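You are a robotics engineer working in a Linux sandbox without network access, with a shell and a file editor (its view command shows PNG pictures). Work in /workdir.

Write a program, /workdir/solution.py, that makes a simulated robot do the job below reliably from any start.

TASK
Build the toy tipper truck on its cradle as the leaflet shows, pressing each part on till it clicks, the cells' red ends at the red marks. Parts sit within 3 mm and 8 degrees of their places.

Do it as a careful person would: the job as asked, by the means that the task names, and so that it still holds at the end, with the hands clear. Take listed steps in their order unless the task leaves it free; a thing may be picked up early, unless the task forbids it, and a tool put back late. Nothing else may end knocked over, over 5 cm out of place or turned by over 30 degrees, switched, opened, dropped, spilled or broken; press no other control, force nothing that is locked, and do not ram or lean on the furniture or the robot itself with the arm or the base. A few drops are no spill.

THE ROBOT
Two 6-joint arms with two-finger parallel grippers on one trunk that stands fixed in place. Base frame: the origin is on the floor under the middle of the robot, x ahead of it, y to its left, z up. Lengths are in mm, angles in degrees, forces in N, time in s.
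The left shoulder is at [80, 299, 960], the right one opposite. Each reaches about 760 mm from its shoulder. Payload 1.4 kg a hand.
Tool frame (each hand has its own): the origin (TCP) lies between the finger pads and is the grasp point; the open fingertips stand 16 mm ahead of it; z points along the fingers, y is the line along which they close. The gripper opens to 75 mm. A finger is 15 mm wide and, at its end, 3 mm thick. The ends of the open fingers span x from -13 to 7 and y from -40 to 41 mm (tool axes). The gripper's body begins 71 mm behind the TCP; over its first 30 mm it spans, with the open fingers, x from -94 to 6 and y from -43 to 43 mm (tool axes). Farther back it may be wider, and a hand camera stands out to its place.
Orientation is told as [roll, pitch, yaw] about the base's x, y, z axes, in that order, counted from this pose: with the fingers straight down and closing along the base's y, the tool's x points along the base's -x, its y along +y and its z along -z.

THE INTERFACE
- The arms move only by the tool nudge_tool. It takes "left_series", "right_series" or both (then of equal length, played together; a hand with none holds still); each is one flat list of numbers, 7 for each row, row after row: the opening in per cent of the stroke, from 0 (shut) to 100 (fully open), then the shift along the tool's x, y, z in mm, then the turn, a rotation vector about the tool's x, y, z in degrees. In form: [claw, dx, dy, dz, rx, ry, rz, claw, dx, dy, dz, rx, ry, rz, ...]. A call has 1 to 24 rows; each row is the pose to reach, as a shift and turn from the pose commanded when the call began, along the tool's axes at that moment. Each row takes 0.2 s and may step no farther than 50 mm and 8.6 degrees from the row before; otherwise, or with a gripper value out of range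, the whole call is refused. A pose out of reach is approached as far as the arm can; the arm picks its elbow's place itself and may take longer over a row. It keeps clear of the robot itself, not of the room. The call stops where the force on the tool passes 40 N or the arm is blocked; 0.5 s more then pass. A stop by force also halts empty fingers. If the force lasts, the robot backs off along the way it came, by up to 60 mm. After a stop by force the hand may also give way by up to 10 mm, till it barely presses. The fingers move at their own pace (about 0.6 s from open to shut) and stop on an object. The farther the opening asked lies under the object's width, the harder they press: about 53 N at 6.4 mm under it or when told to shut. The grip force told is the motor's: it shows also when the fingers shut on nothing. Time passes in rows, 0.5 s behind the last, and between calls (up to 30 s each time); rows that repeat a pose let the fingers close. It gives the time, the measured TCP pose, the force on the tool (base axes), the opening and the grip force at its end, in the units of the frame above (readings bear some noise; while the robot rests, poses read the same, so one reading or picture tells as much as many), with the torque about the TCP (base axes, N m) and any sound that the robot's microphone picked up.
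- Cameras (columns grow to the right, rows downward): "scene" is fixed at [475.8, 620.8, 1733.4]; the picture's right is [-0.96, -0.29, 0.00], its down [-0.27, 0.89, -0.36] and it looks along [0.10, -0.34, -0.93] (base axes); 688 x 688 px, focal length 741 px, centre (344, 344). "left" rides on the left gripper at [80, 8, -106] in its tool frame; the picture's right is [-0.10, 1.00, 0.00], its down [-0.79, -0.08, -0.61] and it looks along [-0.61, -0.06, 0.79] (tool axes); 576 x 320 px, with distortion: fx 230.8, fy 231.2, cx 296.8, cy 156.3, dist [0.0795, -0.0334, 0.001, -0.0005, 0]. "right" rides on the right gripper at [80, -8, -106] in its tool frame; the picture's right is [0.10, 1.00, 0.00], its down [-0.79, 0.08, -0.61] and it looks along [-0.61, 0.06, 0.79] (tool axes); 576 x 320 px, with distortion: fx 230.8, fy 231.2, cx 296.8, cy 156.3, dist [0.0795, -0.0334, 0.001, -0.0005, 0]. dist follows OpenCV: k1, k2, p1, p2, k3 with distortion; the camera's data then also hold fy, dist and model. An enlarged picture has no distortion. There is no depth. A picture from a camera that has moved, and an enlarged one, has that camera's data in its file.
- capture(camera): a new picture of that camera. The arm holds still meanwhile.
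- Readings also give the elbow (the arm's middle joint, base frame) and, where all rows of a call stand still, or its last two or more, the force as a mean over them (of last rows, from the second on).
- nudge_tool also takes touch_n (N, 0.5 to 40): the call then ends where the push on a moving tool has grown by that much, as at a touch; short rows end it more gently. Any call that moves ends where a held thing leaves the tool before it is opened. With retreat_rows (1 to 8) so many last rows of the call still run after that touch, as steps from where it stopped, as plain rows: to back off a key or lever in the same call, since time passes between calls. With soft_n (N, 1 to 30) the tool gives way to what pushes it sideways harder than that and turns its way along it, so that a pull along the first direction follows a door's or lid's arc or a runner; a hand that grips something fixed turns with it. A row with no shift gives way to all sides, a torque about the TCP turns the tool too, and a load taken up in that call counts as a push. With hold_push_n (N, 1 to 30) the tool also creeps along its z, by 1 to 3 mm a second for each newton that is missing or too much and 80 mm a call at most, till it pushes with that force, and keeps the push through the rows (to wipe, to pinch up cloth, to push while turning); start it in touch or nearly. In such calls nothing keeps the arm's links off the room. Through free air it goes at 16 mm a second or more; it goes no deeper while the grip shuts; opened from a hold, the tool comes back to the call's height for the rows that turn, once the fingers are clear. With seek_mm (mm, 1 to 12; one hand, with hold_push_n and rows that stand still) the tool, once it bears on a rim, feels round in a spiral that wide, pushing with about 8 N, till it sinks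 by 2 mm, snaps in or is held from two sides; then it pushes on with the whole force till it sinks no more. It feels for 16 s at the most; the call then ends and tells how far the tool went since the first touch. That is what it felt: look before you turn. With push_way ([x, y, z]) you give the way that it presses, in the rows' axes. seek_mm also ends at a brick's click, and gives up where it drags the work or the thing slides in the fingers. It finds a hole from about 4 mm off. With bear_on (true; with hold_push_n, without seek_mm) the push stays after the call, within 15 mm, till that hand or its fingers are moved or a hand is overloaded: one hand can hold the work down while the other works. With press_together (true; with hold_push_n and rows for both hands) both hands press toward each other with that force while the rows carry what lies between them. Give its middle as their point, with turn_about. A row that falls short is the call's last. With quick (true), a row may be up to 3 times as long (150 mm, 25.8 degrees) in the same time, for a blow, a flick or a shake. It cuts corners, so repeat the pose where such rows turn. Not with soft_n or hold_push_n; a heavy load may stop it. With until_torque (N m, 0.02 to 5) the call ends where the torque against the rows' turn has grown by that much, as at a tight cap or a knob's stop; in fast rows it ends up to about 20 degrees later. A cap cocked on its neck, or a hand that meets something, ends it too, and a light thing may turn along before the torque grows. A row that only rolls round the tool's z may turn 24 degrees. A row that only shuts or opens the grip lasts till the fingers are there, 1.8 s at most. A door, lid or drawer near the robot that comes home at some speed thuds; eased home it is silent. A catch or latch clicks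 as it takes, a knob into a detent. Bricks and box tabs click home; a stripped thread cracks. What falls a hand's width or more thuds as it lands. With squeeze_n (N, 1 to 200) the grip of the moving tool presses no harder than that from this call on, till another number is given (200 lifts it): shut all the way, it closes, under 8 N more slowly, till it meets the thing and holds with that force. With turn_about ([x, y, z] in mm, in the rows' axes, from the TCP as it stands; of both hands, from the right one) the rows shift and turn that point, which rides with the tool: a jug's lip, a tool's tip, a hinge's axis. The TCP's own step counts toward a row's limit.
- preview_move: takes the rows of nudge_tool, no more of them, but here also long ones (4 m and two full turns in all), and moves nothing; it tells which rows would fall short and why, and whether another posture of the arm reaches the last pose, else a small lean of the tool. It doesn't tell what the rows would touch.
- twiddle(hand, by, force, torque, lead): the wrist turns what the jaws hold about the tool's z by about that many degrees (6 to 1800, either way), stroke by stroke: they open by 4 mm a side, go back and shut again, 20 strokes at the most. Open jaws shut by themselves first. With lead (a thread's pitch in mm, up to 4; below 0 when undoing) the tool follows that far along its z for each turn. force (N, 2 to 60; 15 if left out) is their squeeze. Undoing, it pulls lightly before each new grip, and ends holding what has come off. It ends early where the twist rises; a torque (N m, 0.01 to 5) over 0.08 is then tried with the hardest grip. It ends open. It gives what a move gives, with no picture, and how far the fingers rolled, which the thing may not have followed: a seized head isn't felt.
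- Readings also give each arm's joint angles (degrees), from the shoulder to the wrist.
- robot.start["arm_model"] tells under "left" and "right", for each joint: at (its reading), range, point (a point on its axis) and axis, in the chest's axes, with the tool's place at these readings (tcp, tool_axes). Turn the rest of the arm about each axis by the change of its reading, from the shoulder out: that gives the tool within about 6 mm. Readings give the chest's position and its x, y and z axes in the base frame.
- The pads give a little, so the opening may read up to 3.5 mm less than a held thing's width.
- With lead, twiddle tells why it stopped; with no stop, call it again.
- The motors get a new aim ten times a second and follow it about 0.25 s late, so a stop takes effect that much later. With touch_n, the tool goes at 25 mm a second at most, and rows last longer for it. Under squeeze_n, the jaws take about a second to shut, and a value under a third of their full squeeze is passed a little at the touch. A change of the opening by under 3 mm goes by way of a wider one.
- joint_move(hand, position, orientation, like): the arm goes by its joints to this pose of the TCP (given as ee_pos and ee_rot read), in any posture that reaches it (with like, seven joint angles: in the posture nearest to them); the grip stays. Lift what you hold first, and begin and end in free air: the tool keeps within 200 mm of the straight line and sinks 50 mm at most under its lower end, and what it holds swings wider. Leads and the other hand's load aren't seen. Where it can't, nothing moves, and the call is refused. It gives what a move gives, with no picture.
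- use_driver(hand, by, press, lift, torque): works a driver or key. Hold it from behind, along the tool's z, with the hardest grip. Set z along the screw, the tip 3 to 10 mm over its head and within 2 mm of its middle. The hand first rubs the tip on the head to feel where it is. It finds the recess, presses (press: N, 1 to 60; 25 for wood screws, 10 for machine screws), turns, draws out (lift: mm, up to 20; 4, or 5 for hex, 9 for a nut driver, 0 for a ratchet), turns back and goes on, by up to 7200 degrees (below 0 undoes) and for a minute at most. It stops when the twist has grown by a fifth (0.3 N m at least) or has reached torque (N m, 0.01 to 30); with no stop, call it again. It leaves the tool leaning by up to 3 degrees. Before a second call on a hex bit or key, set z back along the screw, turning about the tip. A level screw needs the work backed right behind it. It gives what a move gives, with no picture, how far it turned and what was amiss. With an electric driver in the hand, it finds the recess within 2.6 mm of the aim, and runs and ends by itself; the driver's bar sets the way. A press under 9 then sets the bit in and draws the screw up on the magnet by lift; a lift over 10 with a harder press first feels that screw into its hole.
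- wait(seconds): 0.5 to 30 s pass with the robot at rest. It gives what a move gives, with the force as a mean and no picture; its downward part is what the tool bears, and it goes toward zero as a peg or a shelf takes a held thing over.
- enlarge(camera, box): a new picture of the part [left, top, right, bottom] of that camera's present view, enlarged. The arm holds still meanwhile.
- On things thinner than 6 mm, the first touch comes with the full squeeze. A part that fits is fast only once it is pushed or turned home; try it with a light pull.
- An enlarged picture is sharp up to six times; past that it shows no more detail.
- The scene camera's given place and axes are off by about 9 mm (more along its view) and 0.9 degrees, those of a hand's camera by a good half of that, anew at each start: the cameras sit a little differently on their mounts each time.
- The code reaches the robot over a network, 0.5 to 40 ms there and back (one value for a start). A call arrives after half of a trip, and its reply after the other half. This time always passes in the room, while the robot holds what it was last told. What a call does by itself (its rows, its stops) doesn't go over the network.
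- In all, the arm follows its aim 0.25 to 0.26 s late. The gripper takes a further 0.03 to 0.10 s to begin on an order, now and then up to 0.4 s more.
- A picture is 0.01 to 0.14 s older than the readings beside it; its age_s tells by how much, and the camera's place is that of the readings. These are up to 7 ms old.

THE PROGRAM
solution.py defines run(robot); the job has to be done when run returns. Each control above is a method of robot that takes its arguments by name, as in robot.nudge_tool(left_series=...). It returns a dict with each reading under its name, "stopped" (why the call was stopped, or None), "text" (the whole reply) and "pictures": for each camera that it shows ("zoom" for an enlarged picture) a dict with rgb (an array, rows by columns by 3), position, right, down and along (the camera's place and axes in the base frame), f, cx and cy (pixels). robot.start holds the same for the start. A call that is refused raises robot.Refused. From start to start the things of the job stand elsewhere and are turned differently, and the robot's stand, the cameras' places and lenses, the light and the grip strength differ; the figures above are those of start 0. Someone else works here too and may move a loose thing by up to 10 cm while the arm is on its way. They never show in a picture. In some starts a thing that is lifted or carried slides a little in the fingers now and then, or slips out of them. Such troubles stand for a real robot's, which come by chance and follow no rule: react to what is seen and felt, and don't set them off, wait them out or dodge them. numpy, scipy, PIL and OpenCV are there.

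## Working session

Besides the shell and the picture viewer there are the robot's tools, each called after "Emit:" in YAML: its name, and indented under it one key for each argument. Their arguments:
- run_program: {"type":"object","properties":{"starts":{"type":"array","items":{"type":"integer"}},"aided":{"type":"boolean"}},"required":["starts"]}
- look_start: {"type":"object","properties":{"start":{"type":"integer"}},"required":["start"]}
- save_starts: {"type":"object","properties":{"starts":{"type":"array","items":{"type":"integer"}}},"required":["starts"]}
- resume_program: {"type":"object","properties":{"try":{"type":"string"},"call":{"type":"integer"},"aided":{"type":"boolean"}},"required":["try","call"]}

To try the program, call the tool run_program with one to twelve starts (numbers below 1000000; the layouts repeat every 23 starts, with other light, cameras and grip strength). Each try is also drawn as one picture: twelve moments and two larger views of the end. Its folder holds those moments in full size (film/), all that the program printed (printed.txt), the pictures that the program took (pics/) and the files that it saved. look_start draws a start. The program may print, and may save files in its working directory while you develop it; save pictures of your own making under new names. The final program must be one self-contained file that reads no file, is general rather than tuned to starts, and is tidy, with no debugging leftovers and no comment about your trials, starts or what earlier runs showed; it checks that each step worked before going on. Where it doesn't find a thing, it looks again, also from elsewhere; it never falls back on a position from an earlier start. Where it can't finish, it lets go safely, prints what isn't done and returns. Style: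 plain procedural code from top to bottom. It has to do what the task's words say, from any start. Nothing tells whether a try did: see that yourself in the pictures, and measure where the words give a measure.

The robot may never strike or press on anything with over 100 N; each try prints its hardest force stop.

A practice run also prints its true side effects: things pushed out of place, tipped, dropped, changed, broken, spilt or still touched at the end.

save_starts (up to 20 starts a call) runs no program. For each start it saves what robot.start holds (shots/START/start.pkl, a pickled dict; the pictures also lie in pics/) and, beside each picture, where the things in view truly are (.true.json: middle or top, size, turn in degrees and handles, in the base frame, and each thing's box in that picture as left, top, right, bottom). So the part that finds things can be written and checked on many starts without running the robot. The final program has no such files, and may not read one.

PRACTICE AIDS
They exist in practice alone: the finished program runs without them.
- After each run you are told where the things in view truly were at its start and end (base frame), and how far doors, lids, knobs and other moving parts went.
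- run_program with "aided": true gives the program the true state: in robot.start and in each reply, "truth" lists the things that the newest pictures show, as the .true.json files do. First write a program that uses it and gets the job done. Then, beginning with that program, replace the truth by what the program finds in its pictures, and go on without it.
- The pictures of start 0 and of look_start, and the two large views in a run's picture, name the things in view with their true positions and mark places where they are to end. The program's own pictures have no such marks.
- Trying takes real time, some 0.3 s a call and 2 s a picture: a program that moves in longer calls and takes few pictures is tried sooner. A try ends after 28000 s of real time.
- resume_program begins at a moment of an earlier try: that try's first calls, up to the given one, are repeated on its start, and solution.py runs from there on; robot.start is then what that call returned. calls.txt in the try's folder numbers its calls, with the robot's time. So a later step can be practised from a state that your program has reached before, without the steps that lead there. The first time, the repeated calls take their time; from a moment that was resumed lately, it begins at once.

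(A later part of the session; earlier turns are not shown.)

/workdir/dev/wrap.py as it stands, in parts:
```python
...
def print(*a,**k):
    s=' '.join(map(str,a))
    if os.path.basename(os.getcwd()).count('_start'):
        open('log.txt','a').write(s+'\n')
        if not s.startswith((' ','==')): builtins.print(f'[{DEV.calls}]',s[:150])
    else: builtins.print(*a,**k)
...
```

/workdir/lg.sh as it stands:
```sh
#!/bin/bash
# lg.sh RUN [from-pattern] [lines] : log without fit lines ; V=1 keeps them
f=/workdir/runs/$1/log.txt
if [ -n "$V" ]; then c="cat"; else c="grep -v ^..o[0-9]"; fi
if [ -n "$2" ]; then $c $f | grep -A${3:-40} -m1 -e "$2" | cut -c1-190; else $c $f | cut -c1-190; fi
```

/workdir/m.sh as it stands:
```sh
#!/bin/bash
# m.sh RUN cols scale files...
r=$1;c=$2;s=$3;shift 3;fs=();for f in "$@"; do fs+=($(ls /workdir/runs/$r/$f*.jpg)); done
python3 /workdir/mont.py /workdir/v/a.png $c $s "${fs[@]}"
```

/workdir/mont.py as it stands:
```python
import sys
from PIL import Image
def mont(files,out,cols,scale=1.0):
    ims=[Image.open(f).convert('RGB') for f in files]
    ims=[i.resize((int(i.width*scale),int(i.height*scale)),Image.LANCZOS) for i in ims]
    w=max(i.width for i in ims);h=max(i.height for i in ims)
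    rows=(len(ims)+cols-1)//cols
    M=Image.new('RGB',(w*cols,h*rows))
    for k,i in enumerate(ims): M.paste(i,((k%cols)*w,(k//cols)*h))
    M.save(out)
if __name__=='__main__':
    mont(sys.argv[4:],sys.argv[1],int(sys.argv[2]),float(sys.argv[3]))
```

```bash
cd /workdir; V=1 ./lg.sh 038_start4 | sed -n 1,140p | cut -c1-170; cat /tmp/slid.py; cat dev/sm.py; cat dev/wrap.py
```

```text
  o001 find_cradle share 0.48 n 848 d [-1.3  1.6  6.8  0.   0.   0. ] 0.9s
 spot cell 1.71 [ 173.2 -161.8] h -0
 spot cell 1.73 [ 173.  -123.3] h 0
 spot bed 1.73 [-195.7   16.8] h -10
 spot cab 1.23 [-135.1  -81.9] h 2
 spot cover 1.64 [-170.6 -193.4] h 167
 spot beacon 1.37 [-193.7  -71.6] h 0
 spot axle 1.32 [  80.8 -211.9] h 82
 spot chassis 1.43 [  9.7 -79.7] h -1
 spot wheel 1.32 [269.3  19.2] h 0
 spot wheel 1.39 [188.8  19.2] h 0
 spot wheel 1.25 [188.9 -40.9] h 0
 spot wheel 1.23 [269.5 -41. ] h 0
 spot gearbox 1.29 [ -59.8 -200.2] h 79
  o002 calibrate_eye share 0.55 n 1579 d [ 5.  -0.6 -6.2  0.4 -0.  -0. ] 2.2s
  o003 locate_hand share 0.46 n 362 d [ -5.2  14.4 -18.6  -3.8  -3.1  -0.9] 1.4s
  o004 locate_hand share 0.48 n 517 d [-6.1  7.5  2.2 -0.5 -0.3  0.1] 0.7s
  o005 locate_hand share 0.49 n 546 d [-0.1  2.9 -0.5  0.   0.1 -0.3] 0.5s
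  o006 locate_hand share 0.49 n 525 d [ 0.8 -1.3 -0.6 -0.8 -0.2  0.1] 0.5s
== CK ready call 39 clock 92.7 real 218
 choose_grip[43] chassis at [ 12.7 -79.8  17. ] h -1 up [0. 0. 1.]: N [50. -0.  8.] az 180 tilt 50 lie None 
  o007 locate share 0.44 n 1256 d [ 3.   1.1  2.1 -0.1 -0.2  0.2] 1.5s
  o008 locate share 0.32 n 808 d [ 1.3 -0.6  1.3 -0.2  0.3 -0. ] 1.6s
 grasp[53] True width 52.8 in hand [ 0.3  0.  -0.6 -0.  -0.3  0. ] q [ 25.3  46.5  98.3  18.2 135.3  57.9] 26s
  o009 locate share 0.41 n 987 d [-0.7 -0.  -0.1  0.1 -0.3 -0.1] 1.0s
  o010 locate share 0.42 n 999 d [-0.8 -0.  -0.1  0.1 -0.2 -0.2] 1.5s
  o011 locate_hand share 0.50 n 353 d [ 2.5 -0.8  0.8  0.2 -0.  -0. ] 0.7s
  o012 locate share 0.36 n 835 d [-0.2 -0.   0.   0.   0.   0.1] 0.8s
  o013 locate share 0.37 n 835 d [-0.4 -0.   0.   0.   0.1  0.1] 1.4s
  o014 locate_hand share 0.50 n 245 d [ 0.1 -0.2  0.2 -0.   0.   0. ] 0.4s
  o015 locate share 0.35 n 783 d [ 0.  0.  0. -0.  0. -0.] 0.6s
  o016 locate share 0.35 n 783 d [ 0.   0.   0.1 -0.   0.  -0. ] 1.4s
  o017 locate_hand share 0.48 n 221 d [ 1.3  0.5 -0.7 -0.1 -0.  -0.2] 0.2s
  o018 locate share 0.39 n 862 d [0.  0.  0.1 0.1 0.  0. ] 0.8s
  o019 locate share 0.39 n 862 d [0.  0.  0.1 0.1 0.  0. ] 1.3s
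  o020 locate_hand share 0.55 n 243 d [ 1.1  0.6  0.4  0.  -0.  -0.1] 0.4s
 offer[69] 14 calls aside [0. 0. 0.] miss [ 0.   0.9 -0.1 -0.1 -0.1 -0.5] q [ 27.6  58.1  61.6  46.4 136.7  62.9] 56s
 go_in[70] off [-0.6 -0.6  2.3] 
 press[71] F [ 0.   0.  -3.3] off [-0.9 -1.9 -1.  -0.1  0.6  0.3] read [-0.4  0.1  6. ] 
 press[72] F [ 0.   0.  -6.6] off [ 0.5 -1.5 -0.5 -0.1  0.5  0.2] read [-0.6  0.1  8. ] 
 press_home[72] clicked False read [-0.6  0.1  8. ] 
  o021 locate share 0.32 n 544 d [ 0.1  0.  -0.  -0.  -0.1 -0. ] 0.6s
  o022 locate share 0.32 n 544 d [ 0.2  0.  -0.  -0.  -0.1 -0. ] 1.2s
  o023 how_far_out share 0.63 n 193 d [ 1.5 -0.7 -1.1 -0.4 -0.3 -0.2] 0.5s
 how_far_out[73] 2.0 
  o024 locate_hand share 0.75 n 45 d [-0.8 -0.7  0.1 -0.1  0.1  0.1] 0.5s
  o025 locate share 0.44 n 1227 d [-0.  -0.6  0.  -0.2 -0.3  0.2] 1.5s
 review[79] lost False off [-0.  -0.6  0.  -0.2 -0.3  0.2] 
  TRUE chassis [-0.4 -1.6 40.   0. ] 0 [('chassis', '[0. 0. 0. 0.]', 0)]
== CK chassis1 call 80 clock 164.2 real 349
 choose_grip[84] axle at [  80.8 -211.9    7. ] h 82 up [0. 0. 1.]: N [-6.   0.   8.5] az -0 tilt 32 lie None 
  o026 locate share 0.50 n 284 d [-3.4 -1.   2.1  0.3  0.1 -0.2] 1.0s
  o027 locate share 0.52 n 292 d [ 1.  -3.4  2.3 -0.1 -0.3  0.5] 0.9s
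  o028 locate share 0.51 n 270 d [0.2 2.9 1.2 0.2 0.2 0.6] 0.6s
  o029 locate share 0.50 n 276 d [0.1 0.2 1.1 0.  0.  0. ] 1.1s
 grasp[102] True width 28.8 in hand [-2.3  0.  -2.3  0.  -0.1  0. ] q [ -3.3  26.7 128.5  11.3  63.3 -52.1] 42s
  o030 locate share 0.65 n 313 d [ 0.  -0.  -0.  -0.4  0.2  0. ] 0.4s
  o031 locate share 0.66 n 313 d [ 0.  -0.1 -0.  -0.7  0.3  0.3] 0.8s
  o032 locate_hand share 0.39 n 1042 d [-3.4  0.8  0.1  0.2  0.1  0.2] 0.8s
  o033 locate_hand share 0.40 n 1039 d [-3.6  1.  -0.2  0.1  0.1  0.2] 0.9s
  o034 locate_truck share 0.40 n 871 d [ 0.1  0.   0.   0.  -0.  -0. ] 0.5s
  o035 locate share 0.42 n 250 d [ 0.1  0.  -0.   0.  -0.4 -0. ] 0.5s
  o036 locate share 0.54 n 250 d [ 0.7  0.  -1.1 -0.1  7.2  0.1] 1.0s
  o037 locate_hand share 0.46 n 1366 d [-0.2 -0.  -0.5 -0.1 -0.1 -0. ] 0.7s
  o038 locate_truck share 0.46 n 1230 d [ 0.   0.1 -0.   0.  -0.  -0. ] 0.6s
axle: the axle lies badly in the fingers
  o039 locate share 0.63 n 311 d [ 0.   0.  -0.1  0.3 -0.1  0. ] 0.5s
  o040 locate share 0.66 n 313 d [ 0.5  0.9  0.9 -6.5  4.   0.1] 0.9s
 go_in[119] off [-0.5 -0.6  0.7] 
 press[120] F [ 0.  0. -2.] off [-0.6 -0.6  0.7 -0.3 -0.1  0.2] read [-0.8 -0.5  6.3] 
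 set_down[123] (0, 0) tool N [  72.9 -218.7   49.5] az 60 tilt 25 28s
 choose_grip[123] axle at [  78.7 -213.2    7. ] h 60 up [0. 0. 1.]: N [-6.   0.   8.5] az -0 tilt 36 lie None 
  o041 locate share 0.47 n 294 d [-4.6 -4.5  3.2 -0.2  0.   1.1] 0.8s
  o042 locate share 0.54 n 281 d [ 3.2  2.5  0.7  0.1 -0.3  0.7] 0.8s
  o043 locate share 0.55 n 289 d [ 0.2  0.4  0.4 -0.  -0.1 -0.1] 0.9s
 grasp[136] True width 28.6 in hand [-1.   0.  -1.3  0.   0.1  0. ] q [ -7.   31.7 119.2  28.4  53.7 -79.5] 21s
  o044 locate share 0.62 n 319 d [ 0.1  0.1  0.1 -0.1 -0.   0.1] 0.4s
  o045 locate share 0.62 n 320 d [ 0.2  0.2  0.1 -0.2  0.1  0.4] 0.7s
  o046 locate_hand share 0.43 n 1025 d [ 1.8  0.1  0.1 -0.1 -0.  -0.1] 1.0s
  o047 locate_truck share 0.41 n 842 d [ 0.1 -0.   0.   0.  -0.  -0. ] 0.6s
  o048 locate share 0.43 n 248 d [-0.   0.   0.1  0.2 -0.4  0. ] 0.5s
  o049 locate share 0.55 n 261 d [ 3.8  0.3  1.7 -0.  -1.1  0.2] 0.8s
  o050 locate_hand share 0.49 n 1283 d [ 0. -0. -0.  0. -0.  0.] 0.6s
  o051 locate_truck share 0.47 n 1120 d [ 0.1  0.   0.   0.  -0.  -0. ] 0.4s
  o052 locate share 0.51 n 249 d [-0. -0. -0.  0.  0.  0.] 0.4s
  o053 locate share 0.52 n 247 d [-0.2 -0.  -0.1  0.   0.1  0. ] 0.7s
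  o054 locate_hand share 0.46 n 1302 d [-0.1 -0.7  0.  -0.1  0.   0.1] 0.6s
  o055 locate_truck share 0.46 n 1115 d [-0.1 -0.  -0.  -0.   0.   0. ] 0.5s
  o056 locate share 0.58 n 281 d [-0.   0.  -0.  -0.  -0.1  0. ] 0.5s
  o057 locate share 0.58 n 281 d [-0.2  0.  -0.1  0.  -0.3 -0.1] 0.9s
  o058 locate_hand share 0.47 n 1493 d [ 0.   0.8 -0.3  0.1 -0.  -0. ] 0.9s
  o059 locate_truck share 0.49 n 1308 d [ 0.  0. -0. -0.  0.  0.] 0.8s
 offer[150] 12 calls aside [0. 0. 0.] miss [-0.   1.1 -3.1 -0.   0.3  0.2] q [ 24.7  61.   49.4  60.6 123.8  63.2] 49s
 go_in[151] off [-1.3 -1.7 15.4] 
 press[152] F [ 0.   0.  -3.3] off [-0.8 -1.   1.7 -0.3  1.  -0.2] read [ 1.5 -0.5  4.9] 
 press[153] F [ 0.   0.  -6.6] off [ 0.1 -1.2  1.  -0.4  0.8 -0.1] read [ 0.7 -0.7  7.2] 
 press_home[153] clicked False read [ 0.7 -0.7  7.2] 
  o060 locate share 0.46 n 197 d [ 0.  -0.1 -0.  -0.   0.  -0. ] 0.4s
  o061 locate share 0.45 n 197 d [ 0.1 -0.1  0.  -0.1  0.1  0.1] 0.6s
  o062 how_far_out share 0.39 n 1060 d [-0.5 -1.2 -0.7 -0.3 -0.2  0.2] 1.1s
 how_far_out[154] 16.0 
  o063 locate share 0.62 n 288 d [-0.1  0.1 -0.   0.  -0.   0. ] 0.6s
  o064 locate share 0.62 n 288 d [-0.2  0.1 -0.1  0.  -0.   0. ] 0.8s
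  o065 locate_hand share 0.47 n 1502 d [-1.7 -0.6  0.   0.1  0.   0.2] 0.8s
  o066 locate_truck share 0.49 n 1284 d [ 0.  0.  0. -0.  0.  0.] 0.6s
  o067 locate share 0.60 n 286 d [-0.   0.  -0.  -0.   0.1  0. ] 0.5s
  o068 locate share 0.60 n 285 d [-0.1  0.  -0.  -0.1  0.2  0.2] 0.7s
  o069 locate_hand share 0.48 n 1479 d [ 1.4  0.1 -0.3 -0.1 -0.  -0.2] 0.8s
  o070 locate_truck share 0.50 n 1321 d [-0.   0.1 -0.   0.  -0.  -0. ] 0.5s
  o071 locate share 0.58 n 283 d [ 0.1 -0.   0.  -0.   0.2  0. ] 0.5s
  o072 locate share 0.58 n 282 d [ 0.2 -0.   0.1 -0.1  0.4  0.2] 0.7s
  o073 locate_hand share 0.48 n 1490 d [ 0.4  0.6  0.1  0.   0.  -0.1] 0.6s
  o074 locate_truck share 0.50 n 1303 d [ 0.  0. -0.  0. -0. -0.] 0.7s
 offer[166] 11 calls aside [ 1.2 -0.1  0. ] miss [ 0.8  0.5 -1.4 -0.1 -0.3 -0.1] q [ 24.9  61.1  49.6  60.2 124.2  63.5] 41s
 go_in[167] off [-1.5 -1.  15.8] 
 press[168] F [ 0.   0.  -3.3] off [-2.1 -1.2  1.8 -0.1  1.   0.2] read [ 1.5 -1.1  3.6] 
 press[169] F [ 0.   0.  -6.6] off [-1.1 -1.2  0.5 -0.3  0.8  0.2] read [ 1.  -2.3  8. ] 
 press_home[169] clicked False read [ 1.  -2.3  8. ] 
  o075 locate share 0.41 n 197 d [ 0.  0. -0. -0. -0.  0.] 0.6s
  o076 locate share 0.42 n 183 d [-3.  -0.2 -2.1 -0.2  8.7 -0. ] 0.8s
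  o077 how_far_out share 0.42 n 1053 d [-0.5 -1.3 -0.8 -0.2 -0.1  0.2] 1.0s
 how_far_out[170] 16.1 
  o078 locate share 0.62 n 286 d [ 0.  -0.   0.   0.  -0.1 -0. ] 0.5s
  o079 locate share 0.62 n 283 d [-0.  -0.   0.   0.  -0.2 -0. ] 0.9s
  o080 locate_hand share 0.48 n 1524 d [-1.1 -0.3  0.2  0.1  0.   0.1] 0.8s
  o081 locate_truck share 0.49 n 1312 d [ 0.  0.  0. -0.  0.  0.] 0.7s
  o082 locate share 0.55 n 276 d [-0.1  0.  -0.   0.   0.   0. ] 0.5s
  o083 locate share 0.55 n 273 d [-0.5  0.  -0.2  0.1  0.  -0.3] 0.9s
  o084 locate_hand share 0.47 n 1445 d [-0.2 -1.3 -0.3 -0.2 -0.2  0.1] 0.7s
  o085 locate_truck share 0.48 n 1271 d [-0.  0. -0.  0. -0. -0.] 0.8s
  o086 locate share 0.52 n 262 d [ 0.   0.   0.1 -0.1 -0.  -0. ] 0.5s
  o087 locate share 0.52 n 264 d [ 0.3 -0.   0.2 -0.1  0.   0.1] 0.7s
  o088 locate_hand share 0.47 n 1403 d [-0.1  0.4 -0.   0.1  0.1  0. ] 0.8s
  o089 locate_truck share 0.48 n 1225 d [ 0.  0.  0. -0.  0.  0.] 0.7s
  o090 locate share 0.54 n 281 d [ 0.1  0.  -0.  -0.   0.1 -0. ] 0.4s
  o091 locate share 0.53 n 283 d [ 0.2  0.   0.   0.   0.3 -0.1] 0.8s
  o092 locate_hand share 0.48 n 1518 d [-0.6 -0.2 -0.   0.   0.   0.1] 1.0s
  o093 locate_truck share 0.48 n 1322 d [ 0.  0. -0.  0. -0. -0.] 1.0s
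 offer[191] 20 calls aside [-1.2  0.1  0. ] miss [-1.2  1.2 -1.3  0.5 -0.   0. ] q [ 24.5  61.7  48.4  61.3 124.1  63.2] 68s
 go_in[192] off [ 1.8 -0.2 15.1] 
import re,glob,sys,collections
import numpy as np
R=collections.defaultdict(list);N=collections.Counter()
for f in sorted(sum([glob.glob(f'/workdir/runs/{p}*/log.txt') for p in sys.argv[1:]],[])):
    run=f.split('/')[-2];cur=None;held=False;prev=None
    for l in open(f):
        m=re.match(r' choose_grip\[\d+\] (\w+)',l)
        if m: cur=m.group(1);held=False
        if l.startswith(' grasp') and 'True' in l: held=True
        if l.startswith((' press_home',' set_down','== CK')): held=False
        if l.startswith(' how_far_out'): held=float(l.split()[1])>3
        m=re.match(r'  o(\d+) locate share ([-\d.]+) n (\d+) d \[(.*?)\]',l)
        if m and held:
            x=(int(m.group(1)),float(m.group(2)),int(m.group(3)),np.array(m.group(4).split(),float))
            if prev and prev[0]==x[0]-1:
                N[cur]+=1
                if x[1]>prev[1]+.075: R[cur].append(f"{run[1:3]}/{run[9:]}#{x[0]} {prev[1]:.2f}>{x[1]:.2f} {np.linalg.norm(x[3][:3]):.1f}mm {np.linalg.norm(x[3][3:]):.0f}d")
                prev=None
            else: prev=x
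for k in N: print(k,len(R[k]),'of',N[k],'; '.join(R[k])[:1500])
import sys,pickle,time,subprocess
sys.path.insert(0,'/workdir')
src=''.join(open(f).read() for f in sorted(__import__('glob').glob('/workdir/src/*.py')))
exec(src)
np.set_printoptions(suppress=True,precision=1,linewidth=200)
def load(p):
    job,start,_,_=pickle.load(open('/workdir/runs/'+p,'rb'))
    for t in job.things: t.holder=KINDS[t.name].rest>0 if not hasattr(t,'holder') else t.holder
    return job
def gdesc(G):
    z=G[:3,2];y=G[:3,1];az=np.degrees(np.arctan2(-y[0],y[1]));return f'N {apply(G,[6.5,0,16])} az {az:.0f} tilt {np.degrees(np.arctan2(z[0]*np.cos(np.radians(az))+z[1]*np.sin(np.radians(az)),-z[2])):.0f} yz {y[2]:.2f}'
import pickle,time,os,copy
np.set_printoptions(suppress=True,precision=1,linewidth=220)
WB0=shift(601,175.8,748)@turn(z=-135)
DEV=SimpleNamespace(calls=0,pics=0,job=None,overlays=True,verbose=True,last=None,t0=time.time(),truth=None,log=[],quiet=False,cap=1e9)
import builtins
def print(*a,**k):
    s=' '.join(map(str,a))
    if os.path.basename(os.getcwd()).count('_start'):
        open('log.txt','a').write(s+'\n')
        if not s.startswith((' ','==')): builtins.print(f'[{DEV.calls}]',s[:150])
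    else: builtins.print(*a,**k)
class Proxy:
    def __init__(s,r): s.r=r;s.start=r.start;s.Refused=r.Refused
    def __getattr__(s,n):
        def f(**k):
            DEV.calls+=1
            if DEV.calls>DEV.cap: DEV.cap=1e9;raise TimeoutError('cap')
            o=getattr(s.r,n)(**k)
            if 'truth' in o: DEV.truth=o['truth']
            t=[l for l in o['text'].split('\n') if not l.startswith(('left_','right_','clock','chest','left joints','right joints','truth','stops so far'))]
            if n not in('enlarge','capture') and (t or o['stopped']): print(f'  [{DEV.calls}]',(' | '.join(t) or o['stopped'])[:400])
            return o
        return f
def overlay(view,items,name,gamma=.7):
    im=(255*(view.rgb/255.)**gamma).astype(np.uint8)
    for form,pose in items:
        p,a=visible_edges(form,pose,view)
        if len(p)<5: continue
        px,an=image_edges(view,apply(pose,p),a@pose[:3,:3].T);n,m,ap=match_edges(view,px,an)
        for q,ok in zip(px,(abs(m)<1)&(ap<2.5)):
            x,y=int(q[0]),int(q[1]);im[y:y+2,x:x+2]=(0,255,0) if ok else (255,0,255)
    cv2.putText(im,name,(4,14),0,.5,(255,255,0),1);cv2.imwrite(name.split()[0]+'.jpg',im[...,::-1])
_fit=fit
def fit(sights,pose,spread,pivot=None):
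    import sys
    t=time.time();r=_fit(sights,pose,spread,pivot);who=sys._getframe(1).f_code.co_name
    if who not in('detect_upright','<listcomp>','best_way_round') and not DEV.quiet:
        DEV.pics+=1;d=gap(r.pose@inv(pose)@(pose if pivot is None else pivot),pose if pivot is None else pivot)
        if DEV.verbose: print(f'  o{DEV.pics:03d} {who} share {r.share:.2f} n {r.count} d {d} {time.time()-t:.1f}s')
        if DEV.overlays: overlay(sights[-1][1],[(sights[-1][0],r.pose)],f'o{DEV.pics:03d} {who} {r.share:.2f}')
    return r
def true_pose(t):
    n=t['name'].split()[-1];K=KINDS[n]
    p=shift(*apply(inv(WB0),t['centre']))@turn(z=t['yaw']+135)@shift(*-(K.low+K.high)/2)
    return n,p
def show_truth(job,*names):
    DEV.calls+=1;T=job.robot.r.capture(camera='scene').get('truth',[])
    for t in T:
        if t['name'].split()[-1] not in KINDS: continue
        n,p=true_pose(t)
        if n in names: print('  TRUE',n,p[:3,3],wrap(t['yaw']+135),'tilt',t['tilt'])
def snap(job,name,pt=None,w=115):
    c=job.robot.start['pictures']['scene'];d=apply(WB0,tool_pose(job)[:3,3] if pt is None else pt)-c['position']
    x,y=c['cx']+c['f']*(d@c['right'])/(d@c['along']),c['cy']+c['f']*(d@c['down'])/(d@c['along'])
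    cv2.imwrite(name+'.jpg',job.robot.enlarge(camera='scene',box=[int(x-w/2),int(y-w/2),int(x+w/2),int(y+w/2)])['pictures']['zoom']['rgb'][...,::-1])
def checkpoint(job,name):
    r=job.robot;job.robot=None;pickle.dump((job,r.start,DEV.calls,DEV.pics),open(f'ck_{name}.pkl','wb'));job.robot=r
    print(f'== CK {name} call {DEV.calls} clock {job.reply["clock"]} real {time.time()-DEV.t0:.0f}')
def restore(robot,path):
    job,start,DEV.calls,DEV.pics=pickle.load(open('/workdir/runs/'+path,'rb'));job.robot=Proxy(robot);job.robot.start=start
    return job
def aided_things(T):
    out=[SimpleNamespace(name='cradle',pose=np.eye(4),fitted=True)]
    for t in T:
        if t['name'].split()[-1] not in KINDS: continue
        n,p=true_pose(t);p[2,3]=KINDS[n].rest;out.append(SimpleNamespace(name=n,pose=p,fitted=False))
    return out
```

```bash
cd /workdir; ./m.sh 038_start4 3 0.8 o044 o048 o049 o056 o058 o060 o062 o035 o036; V=1 ./lg.sh 038_start4 | sed -n 140,400p | grep -v '^  o' | cut -c1-170 | head -60
```

```text
 go_in[192] off [ 1.8 -0.2 15.1] 
 press[193] F [ 0.   0.  -3.3] off [ 2.2  0.2  1.5 -0.4  1.  -0.2] read [ 2.5 -2.3  8.1] 
 press[194] F [ 0.   0.  -6.6] off [ 2.8  0.1  1.2 -0.3  1.  -0.2] read [ 3.6  0.9 12.1] 
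 press_home[194] clicked False read [ 3.6  0.9 12.1] 
 how_far_out[195] 16.0 
 offer[202] 6 calls aside [0.1 1.2 0. ] miss [-0.   0.6 -1.3 -0.  -0.1 -0.2] q [ 24.5  61.7  48.3  60.9 123.9  63.4] 23s
 go_in[203] off [ 0.6  0.1 15.2] 
 press[204] F [ 0.   0.  -3.3] off [ 1.   0.4  1.2 -0.5  1.1 -0.1] read [ 2.5 -3.6  5.8] 
 press[205] F [ 0.   0.  -6.6] off [ 1.7  0.2  1.2 -0.4  1.  -0.1] read [ 2.   0.  10.8] 
 press_home[205] clicked False read [ 2.   0.  10.8] 
 how_far_out[206] 16.1 
 offer[212] 5 calls aside [-0.1 -1.2  0. ] miss [ 0.   0.3 -1.4 -0.   0.   0. ] q [ 24.4  61.   49.6  60.3 123.5  63.2] 20s
 go_in[213] off [ 0.   0.  15.7] 
 press[214] F [ 0.   0.  -3.3] off [ 0.5  0.1  1.5 -0.   1.  -0.1] read [1.8 0.4 6.9] 
 press[215] F [ 0.   0.  -6.6] off [ 1.2 -0.2  1.2 -0.1  1.  -0. ] read [ 1.   0.1 10.4] 
 press_home[215] clicked False read [ 1.   0.1 10.4] 
 how_far_out[216] 16.0 
 offer[224] 7 calls aside [ 2.5 -0.2  0. ] miss [ 0.4  0.9  2.7  0.2  0.2 -0.2] q [ 24.8  61.7  49.1  60.6 123.5  63.5] 32s
 go_in[225] off [-0.3 -0.6  3.1] 
 press[226] F [ 0.   0.  -3.3] off [ 0.8 -0.6  0.8 -0.1  0.2  0. ] read [ 1.6 -1.7  6.1] 
 press[227] F [ 0.   0.  -6.6] off [ 1.  -0.9  1.3 -0.1  0.2  0.1] read [ 1.3  0.1 10.6] 
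 press[228] F [  0.   0. -11.] off [ 0.5 -1.6  0.9 -0.7 -0.   0.1] read [ 1.6 -0.7 13.2] 
 press[229] F [  0.    0.  -15.4] off [ 2.1 -2.1  1.1 -0.7  0.2  0. ] read [ 2.  -2.1 19.2] 
 press[230] F [  0.    0.  -20.9] off [ 1.6 -3.8 -0.2 -0.7  0.2  0.2] read [ 2.8 -4.  24.8] 
 press_home[230] clicked False read [ 2.8 -4.  24.8] 8s
 how_far_out[231] 5.5 
 offer[261] 29 calls aside [-2.5  0.2  0. ] miss [-2.2  3.  -1.5  0.8  0.4 -0. ] q [ 24.2  62.1  47.3  62.4 123.1  63. ] 149s
 go_in[262] off [ 3.1 -1.5 15.4] 
 press[263] F [ 0.   0.  -3.3] off [ 3.5 -1.1  1.7 -0.8  0.8 -0.3] read [ 2.   1.1 10. ] 
 press[264] F [ 0.   0.  -6.6] off [ 3.9 -1.2  1.  -0.9  0.7 -0.3] read [ 3.8 -2.5 12.6] 
 press_home[264] clicked False read [ 3.8 -2.5 12.6] 
 how_far_out[265] 16.1 
 go_in[277] off [ 0.1 -0.3  2.6] 
 press[278] F [ 0.  0. -2.] off [-0.4 -0.8  2.8 -0.   0.   0.3] read [0.6 0.6 4.3] 
 set_down[281] (0, 0) tool N [  75.3 -216.2   49.5] az 60 tilt 36 50s
 choose_grip[281] axle at [  78.7 -213.2    7. ] h 60 up [0. 0. 1.]: N [-6.   0.   8.5] az -0 tilt 36 lie None 
 grasp[300] True width 28.7 in hand [-0.4  0.  -0.9  0.   0.2  0. ] q [ -6.1  31.5 119.5  27.5  53.7 -78. ] 44s
  TRUE chassis [-1.8 -0.1 40.   0. ] 0 []
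== CK axle0 call 302 clock 598.1 real 1084
FAILED axle TimeoutError('cap')
stop
 go_in[310] off [-0.4  0.9  1.2] 
 press[311] F [ 0.  0. -2.] off [-0.6  1.1  1.2  0.  -0.2  0.3] read [-1.5 -1.4  7. ] 
 set_down[314] (0, 0) tool N [  74.3 -215.6   50.9] az 60 tilt 37 28s
Not fitted: axle, gearbox, cell, cell, cover, wheel, wheel, wheel, wheel, cab, bed, beacon
```

View /workdir/v/a.png

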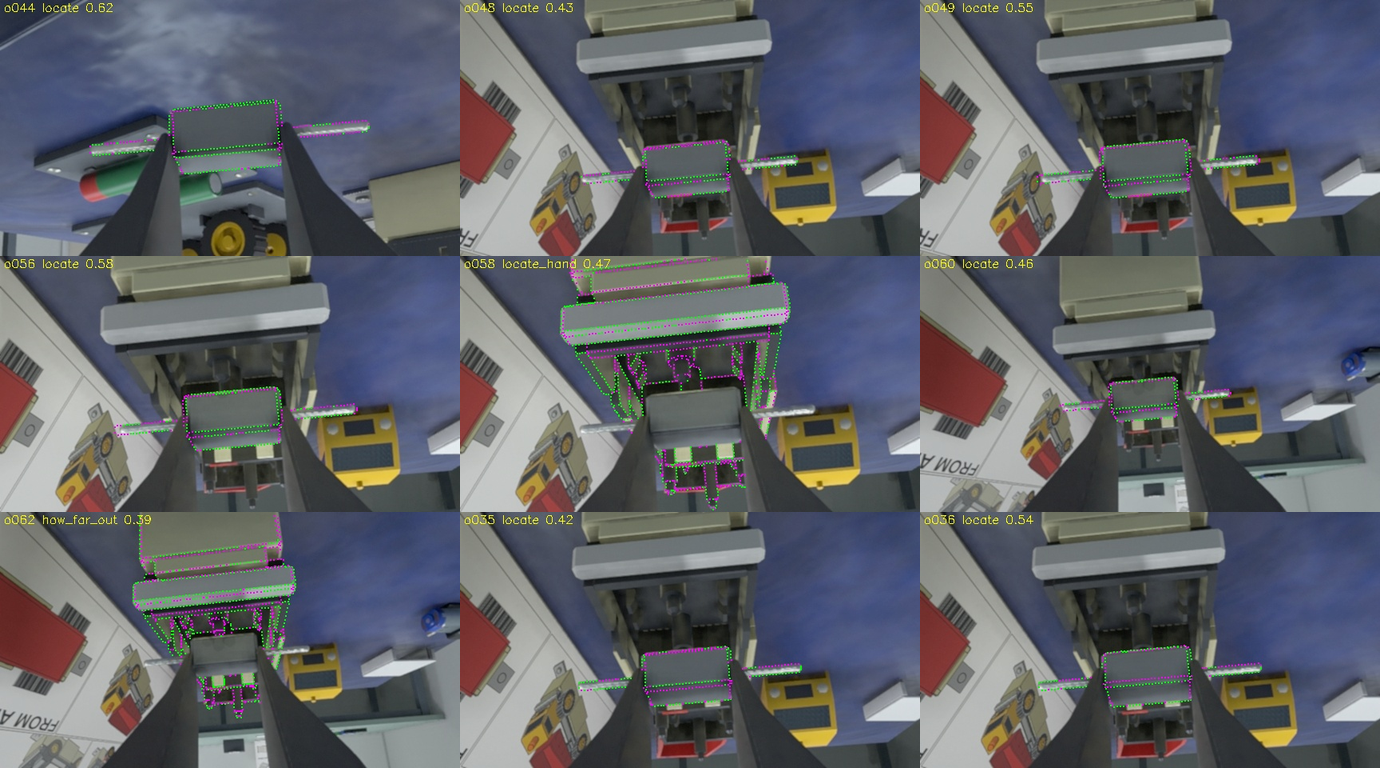

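```bash
cd /workdir; python3 /tmp/slid.py 02 03 | cut -c1-2500; ls runs | tail -40 | tr '\n' ' '; ls runs/038_start4 | head -20; ls runs/038_start4/pics | head
```

```text
chassis 0 of 88 
axle 28 of 141 31/1#28 0.46>0.63 2.8mm 4d; 31/3#31 0.48>0.61 1.7mm 8d; 31/5#31 0.44>0.63 2.0mm 8d; 31/9#30 0.45>0.57 1.4mm 8d; 31/9#47 0.50>0.58 1.3mm 4d; 31/9#57 0.50>0.60 1.3mm 8d; 33/1#42 0.42>0.64 2.3mm 8d; 33/28#77 0.51>0.60 2.3mm 9d; 33/9#98 0.53>0.62 3.8mm 10d; 34/1#33 0.45>0.62 2.0mm 8d; 34/51#30 0.44>0.56 2.4mm 8d; 35/10#30 0.49>0.59 1.6mm 8d; 35/11#33 0.49>0.64 2.1mm 8d; 35/2#30 0.48>0.58 1.8mm 8d; 35/8#35 0.49>0.67 2.0mm 8d; 38/31#30 0.49>0.67 1.9mm 8d; 38/4#36 0.42>0.54 1.3mm 7d; 38/4#49 0.43>0.55 4.2mm 1d; 38/48#31 0.47>0.57 2.7mm 8d; 38/6#31 0.45>0.55 1.8mm 8d; 38/6#40 0.63>0.73 1.1mm 4d; 38/6#53 0.42>0.52 1.6mm 8d; 38/6#70 0.43>0.53 2.4mm 8d; 38/6#74 0.62>0.71 1.2mm 4d; 38/6#83 0.50>0.59 2.7mm 8d; 38/6#96 0.47>0.57 2.7mm 8d; 38/6#113 0.40>0.48 1.8mm 8d; 38/6#121 0.58>0.66 1.9mm 8d
gearbox 5 of 127 34/25#143 0.25>0.34 3.4mm 22d; 34/25#145 0.26>0.36 1.7mm 6d; 34/49#56 0.19>0.33 4.9mm 11d; 34/49#68 0.39>0.54 3.3mm 7d; 38/48#54 0.32>0.47 6.1mm 4d
cell 28 of 148 31/1#101 0.62>0.72 2.6mm 1d; 31/1#115 0.64>0.75 0.5mm 1d; 31/1#129 0.68>0.76 0.5mm 1d; 31/1#137 0.61>0.73 2.6mm 1d; 31/3#70 0.68>0.76 2.3mm 0d; 31/5#74 0.68>0.77 1.7mm 1d; 31/5#82 0.62>0.71 1.7mm 1d; 31/5#92 0.67>0.77 1.9mm 0d; 31/5#94 0.62>0.75 2.0mm 2d; 31/5#98 0.59>0.71 1.6mm 1d; 31/9#96 0.67>0.75 1.9mm 0d; 31/9#100 0.66>0.74 1.8mm 1d; 31/9#112 0.61>0.72 2.1mm 1d; 33/1#102 0.65>0.74 1.4mm 1d; 33/9#136 0.66>0.75 2.1mm 0d; 34/1#94 0.65>0.74 3.4mm 1d; 34/49#107 0.42>0.65 5.1mm 1d; 34/49#129 0.58>0.82 0.9mm 3d; 35/10#74 0.65>0.76 2.3mm 1d; 35/11#93 0.66>0.74 2.0mm 1d; 35/2#74 0.62>0.75 2.1mm 1d; 35/2#91 0.61>0.70 2.2mm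 0d; 35/6#143 0.60>0.74 2.7mm 1d; 35/7#64 0.67>0.79 2.2mm 0d; 35/7#85 0.53>0.61 1.7mm 1d; 35/7#89 0.57>0.67 2.5mm 0d; 35/8#81 0.70>0.78 1.8mm 1d; 35/8#95 0.67>0.80 1.5mm 2d
cover 0 of 54 
wheel 16 of 361 34/1#133 0.43>0.62 3.5mm 1d; 35/6#261 0.00>0.65 0.1mm 0d; 35/6#295 0.00>0.62 0.7mm 0d; 35/6#308 0.15>0.25 0.7mm 3d; 35/6#312 0.48>0.58 0.5mm 2d; 35/6#319 0.38>0.54 0.2mm 2d; 35/6#339 0.50>0.60 3.0mm 4d; 35/6#350 0.00>0.57 0.5mm 0d; 35/7#230 0.18>0.31 3.9mm 4d; 35/8#198 0.61>0.71 1.5mm 4d; 35/8#211 0.00>0.27 3.6mm 5d; 35/8#222 0.00>0.22 2.9mm 2d; 35/8#246 0.62>0.71 0.2mm 0d; 35/8#254 0.68>0.77 1.6mm 6d; 38/31#115 0.55>0.65 0.2mm 0d; 38/48#109 0.45>0.57 0.5mm 2d
cab 5 of 39 31/5#316 0.52>0.73 4.1mm 2d; 35/71#93 0.24>0.36 2.4mm 3d; 35/71#97 0.28>0.37 0.2mm 7d; 35/71#102 0.20>0.32 8.1mm 8d; 35/71#106 0.24>0.74 14.2mm 11d
bed 12 of 65 31/3#218 0.55>0.64 0.6mm 1d; 31/5#327 0.53>0.69 4.5mm 3d; 33/26#222 0.55>0.69 4.9mm 3d; 33/26#224 0.08>0.71 8.9mm 3d; 34/1#255 0.06>0.45 7.9mm 8d; 34/1#259 0.40>0.54 6.3mm 5d; 34/1#267 0.32>0.65 3.9mm 6d; 34/25#55 0.56>0.65 4.8mm 1d; 35/2#226 0.60>0.69 5.0mm 0d; 35/8#279 0.63>0.80 4.8mm 3d; 38/31#212 0.47>0.67 5.9mm 2d; 38/48#311 0.43>0.62 2.2mm 2d
beacon 11 of 50 31/3#240 0.77>0.85 0.5mm 2d; 31/5#347 0.70>0.88 1.9mm 4d; 33/26#245 0.65>0.78 2.6mm 3d; 33/26#249 0.71>0.80 0.4mm 3d; 33/26#272 0.83>0.94 1.3mm 2d; 33/9#312 0.65>0.78 0.7mm 2d; 34/1#280 0.79>0.88 1.4mm 1d; 34/25#82 0.67>0.76 0.9mm 2d; 34/25#96 0.35>0.53 1.0mm 10d; 35/10#266 0.64>0.90 1.1mm 1d; 35/71#121 0.72>0.81 1.1mm 2d
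029_start7 029_start8 029_start9 030_start1 030_start28 030_start8 030_start9 031_start1 031_start3 031_start5 031_start9 032_start5 033_start1 033_start26 033_start28 033_start9 034_start1 034_start25 034_start49 034_start51 035_start10 035_start11 035_start2 035_start4 035_start6 035_start7 035_start71 035_start8 036_start10 036_start4 036_start7 036_start8 037_start10 037_start4 037_start6 037_start7 038_start31 038_start4 038_start48 038_start6 calls.txt
ck_axle0.pkl
ck_chassis1.pkl
ck_ready.pkl
film
film.png
log.txt
o001.jpg
o002.jpg
o003.jpg
o004.jpg
o005.jpg
o006.jpg
o007.jpg
o008.jpg
o009.jpg
o010.jpg
o011.jpg
o012.jpg
o013.jpg
000_left.json
000_left.png
000_right.json
000_right.png
000_scene.json
000_scene.png
003_scene.json
003_scene.png
004_zoom.json
004_zoom.png
```

```bash
cd /workdir; cat /tmp/bed.py | head -40; cat > /tmp/crop.py <<'E'
import cv2,sys,glob
import numpy as np
run=sys.argv[1];x0,y0,x1,y1=map(int,sys.argv[2:6]);ims=[]
for p in sys.argv[6:]:
    f=glob.glob(f'/workdir/runs/{run}/{p}*')
    f=[a for a in f if not a.endswith('json')][0]
    im=cv2.imread(f)[y0:y1,x0:x1];ims.append(cv2.resize(im,None,fx=4,fy=4,interpolation=cv2.INTER_CUBIC))
cv2.imwrite('/workdir/v/a.png',np.vstack(ims))
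E
ls runs/038_start4/pics | grep png | sed -n 1,60p | tr '\n' ' '; grep -n enlarge runs/038_start4/calls.txt | sed -n 1,40p | cut -c1-80 | tr '\n' ';'
```

```text
exec(open('/workdir/dev/sm.py').read())
import json
from PIL import Image
WB0=shift(601,175.8,748)@turn(z=-135)
def getview(run,n):
    d=json.load(open(f'/workdir/runs/{run}/pics/{n}_zoom.json'));d['rgb']=np.array(Image.open(f'/workdir/runs/{run}/pics/{n}_zoom.png').convert('RGB'))
    v=make_view(d);v.pose=inv(WB0)@v.pose;return v
def draw(view,form,pose,k=2):
    im=(255*(view.rgb/255.)**.7).astype(np.uint8);im=cv2.resize(im,None,fx=k,fy=k,interpolation=cv2.INTER_CUBIC)
    p,a=visible_edges(form,pose,view)
    px,an=image_edges(view,apply(pose,p),a@pose[:3,:3].T);n,m,ap=match_edges(view,px,an)
    for q,ok in zip(px*k,(abs(m)<1)&(ap<2.5)):
        x,y=int(q[0]),int(q[1]);im[y:y+2,x:x+2]=(0,255,0) if ok else (255,0,255)
    return im[...,::-1]
def bed2():
    side = prism(1, 25.9, 29, [(-60.8, 6.6), (-60.8, 26), (43, 41.8), (60.8, 41.8), (60.8, 6.6)])
    return [box(-58.1, 58.1, -25.9, 25.9, 6.8, 9.4), box(58.1, 61, -28.8, 28.8, 6.6, 41.8), box(-61, -58.1, -28.8, 28.8, 6.6, 26)] + mirrored(side)
if __name__=='__main__':
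  F=shape(bed2());ims=[]
  for n in (506,511,514,519):
    v=getview('035_start71',n)
    r=fit([(F,v)],shift(-233,22,0),(10,10,10,2,2,3))
    r=fit([(F,v)],r.pose,(3,3,3,2,2,2))
    print(n,r.share,r.count,to_six(r.pose));ims.append(draw(v,F,r.pose))
    # back-project edges onto the near side plane
    e=apply(inv(r.pose),v.pose[:3,3]);d=np.c_[(v.places-v.centre)/v.f,np.ones(len(v.places))]@(inv(r.pose)@v.pose)[:3,:3].T
    for y in (-29.3,):
        P=e+d*((y-e[1])/d[:,1])[:,None];m=(abs(P[:,0])<62)&(P[:,2]>11)&(P[:,2]<23)&(abs(np.cos(v.angles))>.9)
        h,b=np.histogram(P[m,0],np.arange(-62,62,.5));print([(b[i]+.25,int(h[i])) for i in np.flatnonzero(h>8)])
  cv2.imwrite('/workdir/v/a.png',np.vstack([i[:520] for i in ims[:2]]))
000_left.png 000_right.png 000_scene.png 003_scene.png 004_zoom.png 005_zoom.png 006_zoom.png 007_zoom.png 009_zoom.png 010_zoom.png 012_zoom.png 013_zoom.png 015_zoom.png 016_zoom.png 018_zoom.png 020_zoom.png 022_zoom.png 024_zoom.png 025_zoom.png 032_zoom.png 034_zoom.png 036_zoom.png 041_zoom.png 044_zoom.png 048_zoom.png 052_zoom.png 057_zoom.png 063_zoom.png 068_zoom.png 072_zoom.png 077_zoom.png 078_zoom.png 084_zoom.png 089_zoom.png 094_zoom.png 100_zoom.png 101_zoom.png 102_scene.png 106_zoom.png 112_zoom.png 117_zoom.png 120_zoom.png 126_zoom.png 129_zoom.png 135_zoom.png 136_zoom.png 143_zoom.png 155_zoom.png 160_zoom.png 164_zoom.png 167_zoom.png 173_zoom.png 174_zoom.png 178_zoom.png 181_zoom.png 185_zoom.png 188_zoom.png 192_zoom.png 199_zoom.png 203_zoom.png 4:4 4.7 s enlarge;5:5 5.9 s enlarge;6:6 7.0 s enlarge;7:7 8.6 s enlarge;8:8 12.7 s enlarge;9:9 16.1 s enlarge;10:10 19.4 s enlarge;11:11 21.3 s enlarge;12:12 24.3 s enlarge;13:13 34.5 s enlarge;14:14 40.8 s enlarge;15:15 46.4 s enlarge;16:16 51.8 s enlarge;17:17 56.7 s enlarge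;18:18 61.9 s enlarge;23:23 71.4 s enlarge;25:25 72.5 s enlarge;27:27 73.6 s enlarge;30:30 79.3 s enlarge;33:33 84.1 s enlarge;36:36 88.2 s enlarge;39:39 92.7 s enlarge;43:43 101.4 s enlarge;48:48 110.5 s enlarge;52:52 117.3 s enlarge;55:55 121.5 s enlarge;59:59 129.2 s enlarge;60:60 130.1 s enlarge;65:65 141.7 s enlarge;69:69 150.8 s enlarge;73:73 156.7 s enlarge;78:78 164.3 s enlarge;79:79 165.0 s enlarge;84:84 175.2 s enlarge;89:89 183.3 s enlarge;93:93 189.6 s enlarge;96:96 194.9 s enlarge;101:101 204.3 s enlarge;104:104 207.5 s enlarge;109:109 216.9 s enlarge;
```

```bash
cd /workdir; python3 - <<'E'
import cv2,numpy as np
ims=[]
for n in (120,126,129):
    im=cv2.imread(f'runs/038_start4/pics/{n}_zoom.png');print(im.shape);ims.append(im)
cv2.imwrite('v/a.png',np.vstack([cv2.resize((255*(i/255.)**.7).astype(np.uint8)[130:330,130:570],None,fx=2.5,fy=2.5,interpolation=cv2.INTER_CUBIC) for i in ims]))
E
```

```text
(320, 576, 3)
(320, 576, 3)
(320, 576, 3)
```

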